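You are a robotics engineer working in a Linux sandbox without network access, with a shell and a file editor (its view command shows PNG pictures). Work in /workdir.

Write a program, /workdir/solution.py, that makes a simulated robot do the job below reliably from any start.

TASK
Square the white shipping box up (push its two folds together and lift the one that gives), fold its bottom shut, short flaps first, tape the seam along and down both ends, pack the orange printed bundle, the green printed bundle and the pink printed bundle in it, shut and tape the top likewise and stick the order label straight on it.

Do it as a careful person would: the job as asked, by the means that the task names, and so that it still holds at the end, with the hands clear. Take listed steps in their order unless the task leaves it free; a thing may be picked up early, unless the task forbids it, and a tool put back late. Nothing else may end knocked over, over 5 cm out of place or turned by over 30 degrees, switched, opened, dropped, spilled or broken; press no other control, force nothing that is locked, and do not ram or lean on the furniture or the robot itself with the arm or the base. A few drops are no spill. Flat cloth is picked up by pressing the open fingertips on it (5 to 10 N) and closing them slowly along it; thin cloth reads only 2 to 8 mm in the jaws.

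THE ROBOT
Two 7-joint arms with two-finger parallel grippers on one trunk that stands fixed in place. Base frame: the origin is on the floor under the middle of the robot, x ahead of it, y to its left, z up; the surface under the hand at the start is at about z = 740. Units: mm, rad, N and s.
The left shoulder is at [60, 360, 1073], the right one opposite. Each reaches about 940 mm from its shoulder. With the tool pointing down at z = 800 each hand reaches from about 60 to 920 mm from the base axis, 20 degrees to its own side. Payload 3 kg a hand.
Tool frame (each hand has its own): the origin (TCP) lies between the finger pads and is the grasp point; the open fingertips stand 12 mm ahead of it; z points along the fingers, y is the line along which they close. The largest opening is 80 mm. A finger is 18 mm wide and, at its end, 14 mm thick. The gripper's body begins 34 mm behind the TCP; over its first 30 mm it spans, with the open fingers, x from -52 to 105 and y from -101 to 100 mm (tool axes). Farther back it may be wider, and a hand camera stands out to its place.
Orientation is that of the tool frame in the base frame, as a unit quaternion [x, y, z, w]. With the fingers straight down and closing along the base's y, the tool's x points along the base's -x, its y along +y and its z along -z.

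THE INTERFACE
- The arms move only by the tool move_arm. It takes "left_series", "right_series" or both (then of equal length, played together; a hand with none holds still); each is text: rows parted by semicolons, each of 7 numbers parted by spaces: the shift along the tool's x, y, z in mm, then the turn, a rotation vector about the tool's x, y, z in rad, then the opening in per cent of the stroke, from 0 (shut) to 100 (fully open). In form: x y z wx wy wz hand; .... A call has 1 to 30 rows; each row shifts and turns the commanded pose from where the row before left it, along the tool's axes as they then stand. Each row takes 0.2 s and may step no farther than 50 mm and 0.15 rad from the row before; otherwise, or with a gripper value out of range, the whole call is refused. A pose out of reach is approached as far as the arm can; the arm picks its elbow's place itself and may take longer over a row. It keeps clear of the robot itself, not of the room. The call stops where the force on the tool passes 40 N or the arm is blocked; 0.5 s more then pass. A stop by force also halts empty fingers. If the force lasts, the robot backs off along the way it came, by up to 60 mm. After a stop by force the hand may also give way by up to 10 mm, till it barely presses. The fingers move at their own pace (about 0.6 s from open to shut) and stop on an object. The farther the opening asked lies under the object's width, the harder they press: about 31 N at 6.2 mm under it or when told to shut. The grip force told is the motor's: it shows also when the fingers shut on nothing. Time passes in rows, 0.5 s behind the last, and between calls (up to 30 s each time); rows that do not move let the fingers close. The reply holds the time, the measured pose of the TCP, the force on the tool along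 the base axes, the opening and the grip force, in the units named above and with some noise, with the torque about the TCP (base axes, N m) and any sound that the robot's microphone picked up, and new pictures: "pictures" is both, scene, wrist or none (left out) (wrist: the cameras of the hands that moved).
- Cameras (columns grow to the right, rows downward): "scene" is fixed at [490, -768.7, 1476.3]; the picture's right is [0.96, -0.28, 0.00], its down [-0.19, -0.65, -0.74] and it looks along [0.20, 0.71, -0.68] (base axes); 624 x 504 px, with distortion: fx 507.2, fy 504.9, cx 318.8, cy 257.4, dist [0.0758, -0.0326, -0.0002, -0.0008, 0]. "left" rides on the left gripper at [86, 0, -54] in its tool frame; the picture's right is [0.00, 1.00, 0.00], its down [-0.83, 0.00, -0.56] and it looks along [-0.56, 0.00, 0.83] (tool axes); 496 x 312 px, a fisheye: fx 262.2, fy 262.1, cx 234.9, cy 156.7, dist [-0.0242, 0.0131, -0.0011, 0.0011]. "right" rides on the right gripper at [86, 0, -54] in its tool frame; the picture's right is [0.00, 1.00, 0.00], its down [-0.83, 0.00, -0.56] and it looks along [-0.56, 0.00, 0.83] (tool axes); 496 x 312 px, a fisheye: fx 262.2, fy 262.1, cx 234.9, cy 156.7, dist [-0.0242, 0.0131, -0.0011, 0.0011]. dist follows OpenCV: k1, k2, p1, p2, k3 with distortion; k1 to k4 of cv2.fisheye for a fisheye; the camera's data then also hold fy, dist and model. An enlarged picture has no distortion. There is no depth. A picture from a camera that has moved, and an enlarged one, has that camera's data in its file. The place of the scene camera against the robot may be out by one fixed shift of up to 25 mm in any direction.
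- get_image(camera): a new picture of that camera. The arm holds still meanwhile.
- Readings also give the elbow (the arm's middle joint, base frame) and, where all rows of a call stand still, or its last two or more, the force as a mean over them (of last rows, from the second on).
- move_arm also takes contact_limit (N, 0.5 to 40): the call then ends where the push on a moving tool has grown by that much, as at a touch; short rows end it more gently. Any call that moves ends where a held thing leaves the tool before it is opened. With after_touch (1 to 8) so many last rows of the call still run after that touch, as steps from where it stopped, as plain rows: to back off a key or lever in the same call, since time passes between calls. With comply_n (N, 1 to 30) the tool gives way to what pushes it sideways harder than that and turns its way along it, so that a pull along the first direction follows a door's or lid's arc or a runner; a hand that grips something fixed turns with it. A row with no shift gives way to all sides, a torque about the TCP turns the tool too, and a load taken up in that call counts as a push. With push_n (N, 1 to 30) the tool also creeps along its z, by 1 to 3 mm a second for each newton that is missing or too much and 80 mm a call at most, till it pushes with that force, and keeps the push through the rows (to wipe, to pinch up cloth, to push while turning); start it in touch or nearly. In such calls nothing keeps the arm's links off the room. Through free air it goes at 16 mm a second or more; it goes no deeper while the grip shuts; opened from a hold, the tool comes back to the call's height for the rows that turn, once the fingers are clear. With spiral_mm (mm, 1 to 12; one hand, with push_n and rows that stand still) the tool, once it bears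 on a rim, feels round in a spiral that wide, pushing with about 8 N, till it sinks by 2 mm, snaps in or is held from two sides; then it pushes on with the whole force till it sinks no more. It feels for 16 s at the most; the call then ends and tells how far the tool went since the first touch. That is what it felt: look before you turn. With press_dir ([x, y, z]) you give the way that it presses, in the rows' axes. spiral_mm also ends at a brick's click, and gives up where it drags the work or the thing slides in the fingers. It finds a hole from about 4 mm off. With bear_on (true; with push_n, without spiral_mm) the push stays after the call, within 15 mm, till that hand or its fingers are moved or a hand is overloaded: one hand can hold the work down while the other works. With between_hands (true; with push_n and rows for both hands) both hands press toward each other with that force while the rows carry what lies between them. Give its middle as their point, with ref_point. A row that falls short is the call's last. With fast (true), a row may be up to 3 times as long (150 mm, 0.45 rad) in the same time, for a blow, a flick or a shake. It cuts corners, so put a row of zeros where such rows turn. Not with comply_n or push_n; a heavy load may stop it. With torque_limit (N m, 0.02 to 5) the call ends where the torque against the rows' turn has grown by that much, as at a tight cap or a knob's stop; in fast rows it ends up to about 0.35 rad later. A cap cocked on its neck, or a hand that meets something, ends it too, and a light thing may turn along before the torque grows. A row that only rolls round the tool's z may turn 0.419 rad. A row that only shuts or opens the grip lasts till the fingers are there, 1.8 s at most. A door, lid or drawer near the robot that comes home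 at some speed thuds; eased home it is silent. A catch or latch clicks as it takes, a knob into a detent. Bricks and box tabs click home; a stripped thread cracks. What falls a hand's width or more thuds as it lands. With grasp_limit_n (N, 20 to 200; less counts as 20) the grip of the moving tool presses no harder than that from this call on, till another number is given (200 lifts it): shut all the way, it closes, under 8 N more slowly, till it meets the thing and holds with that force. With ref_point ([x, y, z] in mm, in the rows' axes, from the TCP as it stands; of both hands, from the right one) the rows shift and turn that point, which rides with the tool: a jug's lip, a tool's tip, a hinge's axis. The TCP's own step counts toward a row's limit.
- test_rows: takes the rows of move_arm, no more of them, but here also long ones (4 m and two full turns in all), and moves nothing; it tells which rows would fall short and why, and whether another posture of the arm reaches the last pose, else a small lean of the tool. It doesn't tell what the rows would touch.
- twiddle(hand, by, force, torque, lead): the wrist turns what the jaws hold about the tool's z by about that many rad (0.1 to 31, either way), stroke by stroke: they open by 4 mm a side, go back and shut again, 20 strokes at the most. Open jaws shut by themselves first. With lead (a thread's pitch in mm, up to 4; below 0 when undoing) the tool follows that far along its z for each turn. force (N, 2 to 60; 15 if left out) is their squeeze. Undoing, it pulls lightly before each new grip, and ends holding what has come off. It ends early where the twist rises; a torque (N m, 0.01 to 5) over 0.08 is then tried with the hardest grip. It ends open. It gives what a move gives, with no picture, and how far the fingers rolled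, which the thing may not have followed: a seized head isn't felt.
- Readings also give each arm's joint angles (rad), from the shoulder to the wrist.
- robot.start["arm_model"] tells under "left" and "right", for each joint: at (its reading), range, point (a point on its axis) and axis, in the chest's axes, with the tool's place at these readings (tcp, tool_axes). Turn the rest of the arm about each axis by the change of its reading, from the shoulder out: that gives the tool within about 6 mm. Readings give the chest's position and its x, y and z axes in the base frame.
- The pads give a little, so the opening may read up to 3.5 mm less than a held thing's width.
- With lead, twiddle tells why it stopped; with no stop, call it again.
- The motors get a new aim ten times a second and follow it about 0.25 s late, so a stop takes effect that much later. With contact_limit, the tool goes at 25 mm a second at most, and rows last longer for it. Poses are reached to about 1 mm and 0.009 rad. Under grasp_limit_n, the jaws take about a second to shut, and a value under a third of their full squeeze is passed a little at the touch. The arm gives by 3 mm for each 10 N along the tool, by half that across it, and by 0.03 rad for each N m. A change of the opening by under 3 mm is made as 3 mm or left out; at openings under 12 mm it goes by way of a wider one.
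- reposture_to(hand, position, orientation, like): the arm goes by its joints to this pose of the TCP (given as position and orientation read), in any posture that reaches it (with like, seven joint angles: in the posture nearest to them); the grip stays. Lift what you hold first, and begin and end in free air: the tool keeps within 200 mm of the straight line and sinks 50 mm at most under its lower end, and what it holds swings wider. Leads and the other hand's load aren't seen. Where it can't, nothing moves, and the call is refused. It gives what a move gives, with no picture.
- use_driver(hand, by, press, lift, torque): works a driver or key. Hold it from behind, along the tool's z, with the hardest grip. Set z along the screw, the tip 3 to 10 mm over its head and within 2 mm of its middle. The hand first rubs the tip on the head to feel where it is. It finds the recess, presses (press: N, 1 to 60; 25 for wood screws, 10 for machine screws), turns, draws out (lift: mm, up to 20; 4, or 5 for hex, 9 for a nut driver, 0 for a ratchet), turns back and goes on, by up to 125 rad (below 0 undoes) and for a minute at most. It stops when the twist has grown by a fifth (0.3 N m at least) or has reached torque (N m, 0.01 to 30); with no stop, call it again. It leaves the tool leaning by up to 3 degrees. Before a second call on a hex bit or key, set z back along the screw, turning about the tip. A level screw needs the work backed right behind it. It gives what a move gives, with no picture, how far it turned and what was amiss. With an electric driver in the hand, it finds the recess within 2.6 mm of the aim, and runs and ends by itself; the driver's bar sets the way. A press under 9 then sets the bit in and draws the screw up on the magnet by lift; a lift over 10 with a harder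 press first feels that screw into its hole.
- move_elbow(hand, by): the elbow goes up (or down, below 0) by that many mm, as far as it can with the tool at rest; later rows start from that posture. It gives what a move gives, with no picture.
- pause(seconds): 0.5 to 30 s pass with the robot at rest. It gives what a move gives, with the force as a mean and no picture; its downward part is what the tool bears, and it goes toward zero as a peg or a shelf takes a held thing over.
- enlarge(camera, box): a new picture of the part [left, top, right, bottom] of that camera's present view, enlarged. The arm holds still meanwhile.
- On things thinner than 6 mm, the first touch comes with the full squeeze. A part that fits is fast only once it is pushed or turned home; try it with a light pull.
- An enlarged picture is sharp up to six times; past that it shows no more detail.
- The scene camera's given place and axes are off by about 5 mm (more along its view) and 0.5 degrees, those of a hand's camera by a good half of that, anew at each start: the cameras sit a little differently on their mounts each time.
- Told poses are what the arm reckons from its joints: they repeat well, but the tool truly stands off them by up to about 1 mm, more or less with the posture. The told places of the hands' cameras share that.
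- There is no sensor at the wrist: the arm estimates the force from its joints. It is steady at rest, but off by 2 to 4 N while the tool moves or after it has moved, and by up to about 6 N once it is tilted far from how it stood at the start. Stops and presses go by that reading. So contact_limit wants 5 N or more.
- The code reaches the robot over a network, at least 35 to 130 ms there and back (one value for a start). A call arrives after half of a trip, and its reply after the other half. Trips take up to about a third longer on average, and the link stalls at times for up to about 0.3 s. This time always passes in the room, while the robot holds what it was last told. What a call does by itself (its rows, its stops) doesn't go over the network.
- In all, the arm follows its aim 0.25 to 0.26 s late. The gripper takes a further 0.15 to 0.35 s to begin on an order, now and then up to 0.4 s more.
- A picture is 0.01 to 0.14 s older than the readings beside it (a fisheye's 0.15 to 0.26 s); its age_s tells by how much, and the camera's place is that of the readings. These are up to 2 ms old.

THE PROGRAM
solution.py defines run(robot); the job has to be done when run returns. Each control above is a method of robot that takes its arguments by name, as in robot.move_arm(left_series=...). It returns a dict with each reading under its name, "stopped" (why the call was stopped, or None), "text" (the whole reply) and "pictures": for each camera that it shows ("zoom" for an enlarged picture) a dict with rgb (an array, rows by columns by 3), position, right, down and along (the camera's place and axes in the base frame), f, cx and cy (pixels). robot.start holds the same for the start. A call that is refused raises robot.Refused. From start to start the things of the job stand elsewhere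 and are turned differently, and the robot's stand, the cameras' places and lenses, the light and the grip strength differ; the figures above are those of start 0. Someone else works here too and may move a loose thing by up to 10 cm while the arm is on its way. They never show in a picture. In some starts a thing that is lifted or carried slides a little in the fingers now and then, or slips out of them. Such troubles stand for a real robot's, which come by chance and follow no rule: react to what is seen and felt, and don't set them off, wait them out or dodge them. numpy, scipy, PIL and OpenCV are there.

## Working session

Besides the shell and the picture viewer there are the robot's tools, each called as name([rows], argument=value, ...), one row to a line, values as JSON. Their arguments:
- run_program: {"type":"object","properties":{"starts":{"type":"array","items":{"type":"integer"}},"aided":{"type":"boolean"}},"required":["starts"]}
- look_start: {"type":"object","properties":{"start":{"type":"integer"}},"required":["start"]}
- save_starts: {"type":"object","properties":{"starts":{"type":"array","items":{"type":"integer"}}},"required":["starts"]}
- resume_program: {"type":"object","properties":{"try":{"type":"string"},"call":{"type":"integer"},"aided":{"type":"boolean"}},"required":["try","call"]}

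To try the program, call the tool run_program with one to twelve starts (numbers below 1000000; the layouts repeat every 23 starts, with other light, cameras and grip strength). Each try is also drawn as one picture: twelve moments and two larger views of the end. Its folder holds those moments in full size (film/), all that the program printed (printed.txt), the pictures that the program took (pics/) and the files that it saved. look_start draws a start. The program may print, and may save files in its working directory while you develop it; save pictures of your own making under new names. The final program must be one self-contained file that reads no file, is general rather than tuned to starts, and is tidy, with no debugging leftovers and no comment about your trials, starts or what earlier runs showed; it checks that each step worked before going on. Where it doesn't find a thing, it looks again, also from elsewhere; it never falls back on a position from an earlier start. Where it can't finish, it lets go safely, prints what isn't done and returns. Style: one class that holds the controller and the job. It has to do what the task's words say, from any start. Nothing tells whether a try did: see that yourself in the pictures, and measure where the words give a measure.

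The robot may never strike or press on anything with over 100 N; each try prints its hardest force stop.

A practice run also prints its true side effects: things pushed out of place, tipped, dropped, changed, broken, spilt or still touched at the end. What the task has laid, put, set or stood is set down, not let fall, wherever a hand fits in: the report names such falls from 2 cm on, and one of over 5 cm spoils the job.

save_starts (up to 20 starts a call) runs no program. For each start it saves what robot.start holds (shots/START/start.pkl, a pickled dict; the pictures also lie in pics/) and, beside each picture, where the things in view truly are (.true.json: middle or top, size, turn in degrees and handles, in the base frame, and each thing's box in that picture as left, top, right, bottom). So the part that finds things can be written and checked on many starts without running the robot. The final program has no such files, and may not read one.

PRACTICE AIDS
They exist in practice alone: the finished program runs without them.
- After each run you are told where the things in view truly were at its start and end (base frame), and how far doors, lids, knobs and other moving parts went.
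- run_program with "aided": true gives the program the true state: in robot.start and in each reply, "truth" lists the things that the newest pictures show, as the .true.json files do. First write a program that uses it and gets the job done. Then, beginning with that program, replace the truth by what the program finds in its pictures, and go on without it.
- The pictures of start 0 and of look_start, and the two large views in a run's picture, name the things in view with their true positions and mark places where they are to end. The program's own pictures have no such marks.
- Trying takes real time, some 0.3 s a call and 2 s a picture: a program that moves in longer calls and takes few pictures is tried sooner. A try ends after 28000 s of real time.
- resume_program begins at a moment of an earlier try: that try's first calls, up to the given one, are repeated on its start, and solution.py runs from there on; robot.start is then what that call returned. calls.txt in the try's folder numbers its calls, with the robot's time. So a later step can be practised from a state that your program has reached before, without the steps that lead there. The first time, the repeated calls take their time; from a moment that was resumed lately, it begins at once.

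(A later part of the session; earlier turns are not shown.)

resume_program(try="057_start0", call=228, aided=true)

```text
start 0: the program ran to its end; ended at 768 s after 54 calls; force stops 1, the hardest at 40 N; side effects: order box right top is still touched; order box front top is still touched; tape gun is still touched; picture: runs/058_start0/film.png
truly, at the start (base frame, mm): white shipping box middle [703.0, 70.0, 742.0], turned -90.0 degrees; orange printed bundle middle [728.0, 265.0, 754.0], turned 1.0 degrees; white shipping box inside top [663.0, 70.0, 823.0], turned -90.0 degrees; green printed bundle middle [734.0, 340.0, 754.0], turned -1.0 degrees; pink printed bundle middle [692.0, 502.0, 754.0], turned 147.0 degrees; order label middle [773.0, -465.0, 815.0], turned -90.0 degrees; white shipping box right bottom flap middle [621.0, -145.0, 745.0], turned to -0.0 degrees (shut 90.0, open 0.0); white shipping box right wall middle [703.0, -145.0, 745.0], turned to 2.0 degrees (shut 90.0, open 0.0); red tape gun middle [742.0, -326.0, 769.0], turned 2.0 degrees; white shipping box back bottom flap middle [617.0, -90.0, 751.0], turned to 0.0 degrees (shut 90.0, open 0.0); white shipping box back wall middle [703.0, -90.0, 751.0], turned to 178.0 degrees (shut 90.0, open 0.0); white shipping box right top flap middle [785.0, -145.0, 745.0], turned to -0.0 degrees (shut 90.0, open 0.0); white shipping box back top flap middle [789.0, -90.0, 751.0], turned to 0.0 degrees (shut 90.0, open 0.0); white shipping box left bottom flap middle [621.0, 125.0, 748.0], turned to 0.0 degrees (shut 90.0, open 0.0); label feeder middle [799.0, -465.0, 777.0], turned -90.0 degrees; white shipping box left wall middle [703.0, 125.0, 748.0], turned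 to 2.0 degrees (shut 90.0, open 0.0)
truly, at the end (base frame, mm): white shipping box middle [663.0, -49.0, 787.0], turned 178.0 degrees; orange printed bundle middle [665.0, 75.0, 761.0], turned -1.0 degrees; green printed bundle middle [664.0, 33.0, 761.0], turned -1.0 degrees; pink printed bundle middle [664.0, -14.0, 761.0], turned -4.0 degrees; order label middle [773.0, -465.0, 815.0], turned -90.0 degrees; white shipping box right top flap middle [566.0, 36.0, 845.0], turned to 67.8 degrees (shut 90.0, open 0.0); red tape gun middle [871.0, -129.0, 894.0], turned 157.0 degrees; white shipping box right wall middle [528.0, 37.0, 787.0], turned to 89.4 degrees (shut 90.0, open 0.0); white shipping box front top flap middle [662.0, -70.0, 868.0], turned to -30.8 degrees (shut 90.0, open 0.0); white shipping box right bottom flap middle [569.0, 36.0, 745.0], turned to 89.7 degrees (shut 90.0, open 0.0); white shipping box front bottom flap middle [664.0, -9.0, 742.0], turned to 90.0 degrees (shut 90.0, open 0.0); white shipping box back bottom flap middle [665.0, 74.0, 742.0], turned to 90.0 degrees (shut 90.0, open 0.0); white shipping box back wall middle [667.0, 114.0, 787.0], turned to 90.6 degrees (shut 90.0, open 0.0); white shipping box back top flap middle [668.0, 154.0, 841.0], turned to -78.2 degrees (shut 90.0, open 0.0); white shipping box left top flap middle [762.0, 29.0, 837.0], turned to 78.7 degrees (shut 90.0, open 0.0); box leaflet middle [1042.0, -10.0, 873.0], turned -90.0 degrees
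truly, parts that move: white shipping box right bottom flap turns from 90 (shut) to 0 (open) degrees: -0 at the start, -0 to 90 on the way, 89.7 at the end; white shipping box right wall turns from 90 (shut) to 0 (open) degrees: 2 at the start, 2 to 89.4 on the way, 89.4 at the end; white shipping box back bottom flap turns from 90 (shut) to 0 (open) degrees: 0 at the start, 0 to 90 on the way, 90 at the end; white shipping box back wall turns from 90 (shut) to 0 (open) degrees: 178 at the start, 90.6 to 178 on the way, 90.6 at the end; white shipping box right top flap turns from 90 (shut) to 0 (open) degrees: -0 at the start, -0 to 91.4 on the way, 67.8 at the end; white shipping box back top flap turns from 90 (shut) to 0 (open) degrees: 0 at the start, -81.2 to 0 on the way, -78.2 at the end; white shipping box left bottom flap turns from 90 (shut) to 0 (open) degrees: 0 at the start, 0 to 90 on the way, 89.7 at the end; white shipping box left wall turns from 90 (shut) to 0 (open) degrees: 2 at the start, 2 to 89.4 on the way, 89.4 at the end
== top call 228 {'left': (0.77, 'j2', 225), 'right': (0.97, 'j4', 219)}
   upright [661.3 -45.7 -21.   90. ] BOX[632, -122, 787] y159 t90 Bw=91 btf=-78 ftf=-79 lbf=90 ltf=0 lw=89 rbf=90 rtf=-0 rw=89
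shorts #234 t=606 L[548 -14 849] f[ 3.2 -1.3 9.6] w0 R[775 -87 837] f[-10.9 -3.5 22.7] w0
      BOX[632, -122, 787] y159 t90 Bw=91 btf=-78 ftf=-79 lbf=90 ltf=130 lw=89 rbf=90 rtf=78 rw=89
clamp #240 t=648 L[754 112 969] f[ 0. 1.2 -1.2] w0 R[652 -67 795] f[ 1. -1.4 4.7] w0
      BOX[633, -122, 787] y159 t90 Bw=91 btf=-78 ftf=-79 lbf=90 ltf=93 lw=89 rbf=90 rtf=91 rw=89
p40 #244 t=658 L[707 -17 911] f[-1.7 3. -1.7] w0 R[652 -67 794] f[ 1.4 -1.1 4.2] w0
      BOX[633, -122, 787] y159 t90 Bw=91 btf=-79 ftf=-79 lbf=90 ltf=93 lw=89 rbf=90 rtf=91 rw=89
p90 #247 t=665 L[705 -23 869] f[-1.5 1.2 -0.7] w0 R[ 616 -164 973] f[ 0.4 -0.7 -1.7] w0
      BOX[633, -122, 787] y159 t90 Bw=91 btf=-79 ftf=-79 lbf=90 ltf=79 lw=89 rbf=90 rtf=54 rw=89
q90 #251 t=678 L[705 -23 869] f[-1.6 1.6 -1. ] w0 R[675 -92 857] f[-3.4 -2.4 14.7] w0
      BOX[657, -67, 787] y164 t90 Bw=91 btf=-78 ftf=-7 lbf=90 ltf=79 lw=89 rbf=90 rtf=54 rw=89
let up #255 t=715 L[723 26 977] f[-1.6 1.8 -1.6] w0 R[676 -92 857] f[-4.9 -3.1 18.9] w0
      BOX[657, -67, 787] y164 t90 Bw=91 btf=-78 ftf=-7 lbf=90 ltf=79 lw=89 rbf=90 rtf=54 rw=89
astride #258 t=724 L[559 -13 876] f[ 2.1 14.1 22. ] w46 R[678 -99 852] f[ -1.9 -16.1 10.2] w0
      BOX[661, -58, 787] y168 t90 Bw=91 btf=-78 ftf=-21 lbf=90 ltf=79 lw=89 rbf=90 rtf=54 rw=89
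held #260 t=726 L[557 -15 869] f[0.2 6.8 8.8] w48 R[674 -94 903] f[-0.8 -2.1 -7. ] w0
      BOX[662, -50, 787] y177 t90 Bw=91 btf=-78 ftf=-22 lbf=90 ltf=79 lw=89 rbf=90 rtf=63 rw=89
== tape2 call 261 {'left': (0.21, 'j6', 258), 'right': (0.7, 'j2', 233)}
   gun [ 652. -346.   -2.]
at gun #266 t=735 L[556 -16 864] f[-0.6 1.9 -0.7] w48 R[ 709 -346 764] f[ 0.3 -0.3 -0.6] w55
   gun in hand [-0.   0.1  2.5] [93.9 16.9  2.6]
FAILED the tape gun does not meet the box [('tape', 574), ('start_tape', 549), ('feel_wall', 540)]
failed #281 t=768 L[556 -16 864] f[-0.9 2.1 -0.3] w48 R[ 869 -124 934] f[-1.8 -1.2 -7.1] w22
      BOX[663, -49, 787] y178 t90 Bw=91 bbf=90 btf=-78 fbf=90 ftf=-31 ltf=79 rbf=90 rtf=68 rw=89
[[1.025, 0.555, -0.232, 2.265, 0.585, -0.351, -0.099], [-0.024, 1.08, 0.227, 1.072, 1.45, 1.054, 1.386]]
```

```bash
cd /workdir; ls; wc -l src/* dev/*; cat src/a_head.py src/b_ctrl.py
```

```text
dev
pics
runs
shots
solution.py
src
start0
  113 src/a_head.py
  134 src/b_ctrl.py
  524 src/d_job.py
   65 src/y_aids.py
    0 src/y_exp.py
   62 src/z_dev.py
  276 dev/base.py
   17 dev/e1.py
   14 dev/k1.py
   35 dev/k2.py
   26 dev/k3.py
   28 dev/lay.py
    9 dev/mk.py
   14 dev/mont.py
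   12 dev/pk.py
    3 dev/steps.py
   13 dev/t1.py
 1345 total
"""Erect, tape, pack, seal and label a shipping box with two arms.

Lengths are in mm and angles in degrees. A spot is (x, y, yaw) on the table; its
axes are u (along the thing) and n (to the left of u). A hand's pose is (place of
the TCP, rotation matrix), and a waypoint is a pose with the opening in per cent.
"""
import cv2
import numpy as np
from scipy.spatial.transform import Rotation

X, Y, Z = np.eye(3)
HANDS = ('left', 'right')
SIDE = {'left': 1, 'right': -1}
TABLE = 740.0
SHOULDER = {'left': np.array([60.0, 360.0, 1073.0]), 'right': np.array([60.0, -360.0, 1073.0])}
WRIST, REACH, APART = 210.0, 790.0, 270.0

# The hand, in its own axes.
TIP, FINGER_HALF, FINGER_THICK = 12.0, 9.0, 14.0

# The box: lengths between its creases, and outer half sizes.
LONG, WIDE, DEEP, FLAP, CARD = 270.0, 160.0, 91.0, 80.0, 3.4
HALF_LONG, HALF_WIDE = 138.5, 83.4
# Heights of the short and the long flaps' creases, upside down and upright.
CREASES = {'bottom': (909.0, 912.0), 'top': (830.0, 832.5)}

BUNDLE = np.array([245.0, 42.0, 28.0])
COLOURS = ('orange', 'green', 'pink')

# The tape gun as it lies, from the middle of its handle.
GUN_HEIGHT = 769.0
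GUN_GRIP = np.array([57.0, 0.0, -2.0])
ROLLER, ROLLER_RADIUS = np.array([235.0, -33.0, 0.0]), 12.0
TAPE_END = 58.0

LABEL = np.array([114.0, 76.0])
LABEL_HEIGHT = 815.0

# Joint angles that the arms keep near to in each kind of work.
POSTURES = {
    'home': {'left': [-0.06, -0.25, -0.06, 2.2, 0.0, 1.2, -0.12],
             'right': [0.06, -0.25, 0.06, 2.2, 0.0, 1.2, 0.12]},
    'tip': {'left': [-0.18, -0.11, 0.09, 2.36, 1.59, 1.22, -0.17],
            'right': [0.17, -0.11, -0.3, 2.35, 1.54, 1.22, -0.17]},
    'turn': {'left': [0.09, 0.6, -0.06, 1.4, 1.25, 1.7, -2.04],
             'right': [0.14, 0.0, -0.3, 2.3, 1.45, 1.3, -2.26]},
}


def unit(vector):
    return np.asarray(vector, float) / np.linalg.norm(vector)


def turn(axis, angle):
    return Rotation.from_rotvec(unit(axis) * np.radians(angle)).as_matrix()


def cos(angle):
    return np.cos(np.radians(angle))


def sin(angle):
    return np.sin(np.radians(angle))


def frame(z, x):
    """The rotation whose z axis is z and whose x axis is nearest to x."""
    z = unit(z)
    x = unit(x - z * (x @ z))
    return np.column_stack([x, np.cross(z, x), z])


def axes(spot, height=0.0):
    """A spot's middle at some height, and its axes u and n."""
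    x, y, yaw = spot[:3]
    return np.array([x, y, height]), turn(Z, yaw) @ X, turn(Z, yaw) @ Y


def downward(camera, lean=0.0, toward=None):
    """Fingers down with the camera on the given side, the wrist leaning toward a side."""
    return turn(np.cross(Z, camera if toward is None else toward), lean) @ frame(-Z, camera)


def resting(point, normal, rotation, opening=0.0):
    """The waypoint at which the fingertips just touch a face around a point."""
    across = FINGER_THICK + 0.4 * opening
    lift = FINGER_HALF * abs(rotation[:, 0] @ normal) + across * abs(rotation[:, 1] @ normal)
    return point + lift * normal - TIP * rotation[:, 2], rotation, opening


def shifted(waypoint, shift):
    return (waypoint[0] + shift, *waypoint[1:])


def raised(waypoint, height):
    return shifted(waypoint, max(0.0, height - waypoint[0][2]) * Z)


def bearing(vector):
    return np.degrees(np.arctan2(vector[1], vector[0]))


def stretch(hand, waypoint):
    """How far the wrist is from the shoulder."""
    return np.linalg.norm(waypoint[0] - WRIST * waypoint[1][:, 2] - SHOULDER[hand])


def last_joint(hand, waypoint):
    """About where the last joint stands with the fingers down; it runs from -209 to 119."""
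    angle = bearing(-waypoint[1][:, 0]) - bearing(waypoint[0] - SHOULDER[hand])
    return (SIDE[hand] * angle + 225.0) % 360.0 - 225.0


class Packer:
    """Drives the robot through the job. A step that cannot be done raises RuntimeError."""

    def __init__(self, robot):
        self.robot = robot
        self.reading = dict(robot.start)
        self.aim = {hand: self.pose(hand) for hand in HANDS}
        self.opening = {hand: 100.0 for hand in HANDS}
        self.heard = ''
        self.things = {}
        self.table_edge = None
        self.box = None
        self.station = None
        self.held = None

    # ------------------------------------------------------------ controller

    def pose(self, hand):
        return (np.array(self.reading[hand + '_position'], float),
                Rotation.from_quat(self.reading[hand + '_orientation']).as_matrix())

    def force(self, hand):
        return np.array(self.reading[hand + '_contact_force'], float)

    def width(self, hand):
        return self.reading[hand + '_width']

    def note(self, reply):
        self.reading.update(reply)
        self.heard += str(reply.get('heard') or '')
        return reply

    def move(self, left=None, right=None, step=45.0, swing=8.0, settle=0, may_stop=False, **options):
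        """Play waypoints with one hand or both in step; tell whether they got to the end.

        A waypoint may be short or hold None for what stays as it is. No row goes
        farther than step or turns more than swing; settle rows stand still at the end.
        """
        ways = {hand: way if isinstance(way, list) else [way]
                for hand, way in zip(HANDS, (left, right)) if way is not None}
        tracks = {hand: [(*self.aim[hand], self.opening[hand])] for hand in ways}
        for index in range(max(map(len, ways.values()))):
            legs, count = {}, 1
            for hand, way in ways.items():
                start, given = tracks[hand][-1], (*way[min(index, len(way) - 1)], None, None)
                place, rotation, opening = (old if new is None else new for old, new in zip(start, given))
                shift = np.asarray(place, float) - start[0]
                spin = Rotation.from_matrix(start[1].T @ rotation).as_rotvec()
                legs[hand] = start, shift, spin, opening
                rows = max(np.linalg.norm(shift) / step, np.degrees(np.linalg.norm(spin)) / swing)
                count = max(count, int(np.ceil(rows)))
            for hand, (start, shift, spin, opening) in legs.items():
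                tracks[hand] += [(start[0] + shift * part,
                                  start[1] @ Rotation.from_rotvec(spin * part).as_matrix(), opening)
                                 for part in np.arange(1, count + 1) / count]
        for track in tracks.values():
            track += [track[-1]] * settle
        total = len(track)
        for first in range(0, total - 1, 30):
            parts = {hand: track[first:first + 31] for hand, track in tracks.items()}
            series = {hand + '_series': self.rows(part) for hand, part in parts.items()}
            reply = self.note(self.robot.move_arm(**series, **options))
            for hand, part in parts.items():
                self.aim[hand], self.opening[hand] = part[-1][:2], part[-1][2]
            why = reply['stopped'] or ('a pose is out of reach' if 'out of reach' in reply['text'] else None)
            if why:
                self.aim.update({hand: self.pose(hand) for hand in (HANDS if reply['stopped'] else ways)})
                if not may_stop:
                    raise RuntimeError(why)
                return False
        return True

    @staticmethod
    def rows(track):
        return '; '.join(
            '%.3f %.3f %.3f %.6f %.6f %.6f %.1f' % (
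                *(before.T @ (place - origin)), *Rotation.from_matrix(before.T @ rotation).as_rotvec(), opening)
            for (origin, before, _), (place, rotation, opening) in zip(track, track[1:]))

    def both(self, waypoint, stages, **options):
        """Move both hands through waypoint(hand, *stage) for each stage."""
        return self.move(*([waypoint(hand, *stage) for stage in stages] for hand in HANDS), **options)

    def grip(self, opening, *hands):
        self.move(**{hand: (None, None, opening) for hand in hands}, settle=4, may_stop=True)

    def rise(self, height, *hands, **options):
        """Take hands straight up to at least this height."""
        self.move(**{hand: raised(self.aim[hand], height) for hand in hands or HANDS}, **options)

    def travel(self, height, left=None, right=None, **options):
        """Bring hands over their waypoints at this height or more; they swivel well apart, each the way it can."""
        goals = {hand: raised(goal, height) for hand, goal in zip(HANDS, (left, right)) if goal is not None}
        starts = {hand: raised(self.aim[hand], height) if hand in goals else self.aim[hand] for hand in HANDS}
        joints = {hand: (last_joint(hand, starts[hand]), last_joint(hand, goal)) for hand, goal in goals.items()}
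        ways = {hand: [starts[hand]] for hand in goals}
        if max(abs(first - last) for first, last in joints.values()) > 25.0:
            for part in 0.0, 0.5, 1.0:
                places = {hand: start[0] + part * (goals.get(hand, start)[0] - start[0]) for hand, start in starts.items()}
                gap = places['left'] - places['right']
                lack = max(0.0, np.sqrt(max(0.0, APART ** 2 - gap[0] ** 2)) - gap[1]) / len(goals)
                for hand, goal in goals.items():
                    heading = bearing(places[hand] - SHOULDER[hand]) + SIDE[hand] * np.mean(joints[hand])
                    rotation = {0.0: starts[hand][1], 0.5: downward(turn(Z, heading) @ -X), 1.0: goal[1]}[part]
                    ways[hand].append((places[hand] + SIDE[hand] * lack * Y, rotation))
        self.move(**{hand: way + [goals[hand]] for hand, way in ways.items()}, **options)

    def wait(self, seconds):
        self.note(self.robot.pause(seconds=seconds))

    def repose(self, hand, waypoint, posture):
        self.note(self.robot.reposture_to(
            hand=hand, position=waypoint[0].tolist(),
            orientation=Rotation.from_matrix(waypoint[1]).as_quat().tolist(), like=POSTURES[posture][hand]))
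        self.aim[hand] = self.pose(hand)

    def go_home(self, *hands):
        hands = hands or HANDS
        self.rise(1100.0, *hands, may_stop=True)
        for hand in hands:
            self.repose(hand, (np.array([520.0, 300.0 * SIDE[hand], 1130.0]), downward(-X)), 'home')

    def hover(self, centre, side, apart, height):
        """Hold both hands above a thing, their cameras looking in from two sides."""
        self.travel(height, *((centre + SIDE[hand] * apart * side, downward(SIDE[hand] * side)) for hand in HANDS),
                    settle=1)

    def peer(self, hand, centre, height, **options):
        """Hold one hand where its camera has a thing on the table in full view."""
        outward = unit((centre - SHOULDER[hand]) * [1, 1, 0])
        view = raised((centre - 50.0 * X, downward(-X)), height)
        view = shifted(view, -1.1 * max(0.0, stretch(hand, view) - REACH) * outward)
        self.travel(height, **{hand: view}, settle=1, **options)
```

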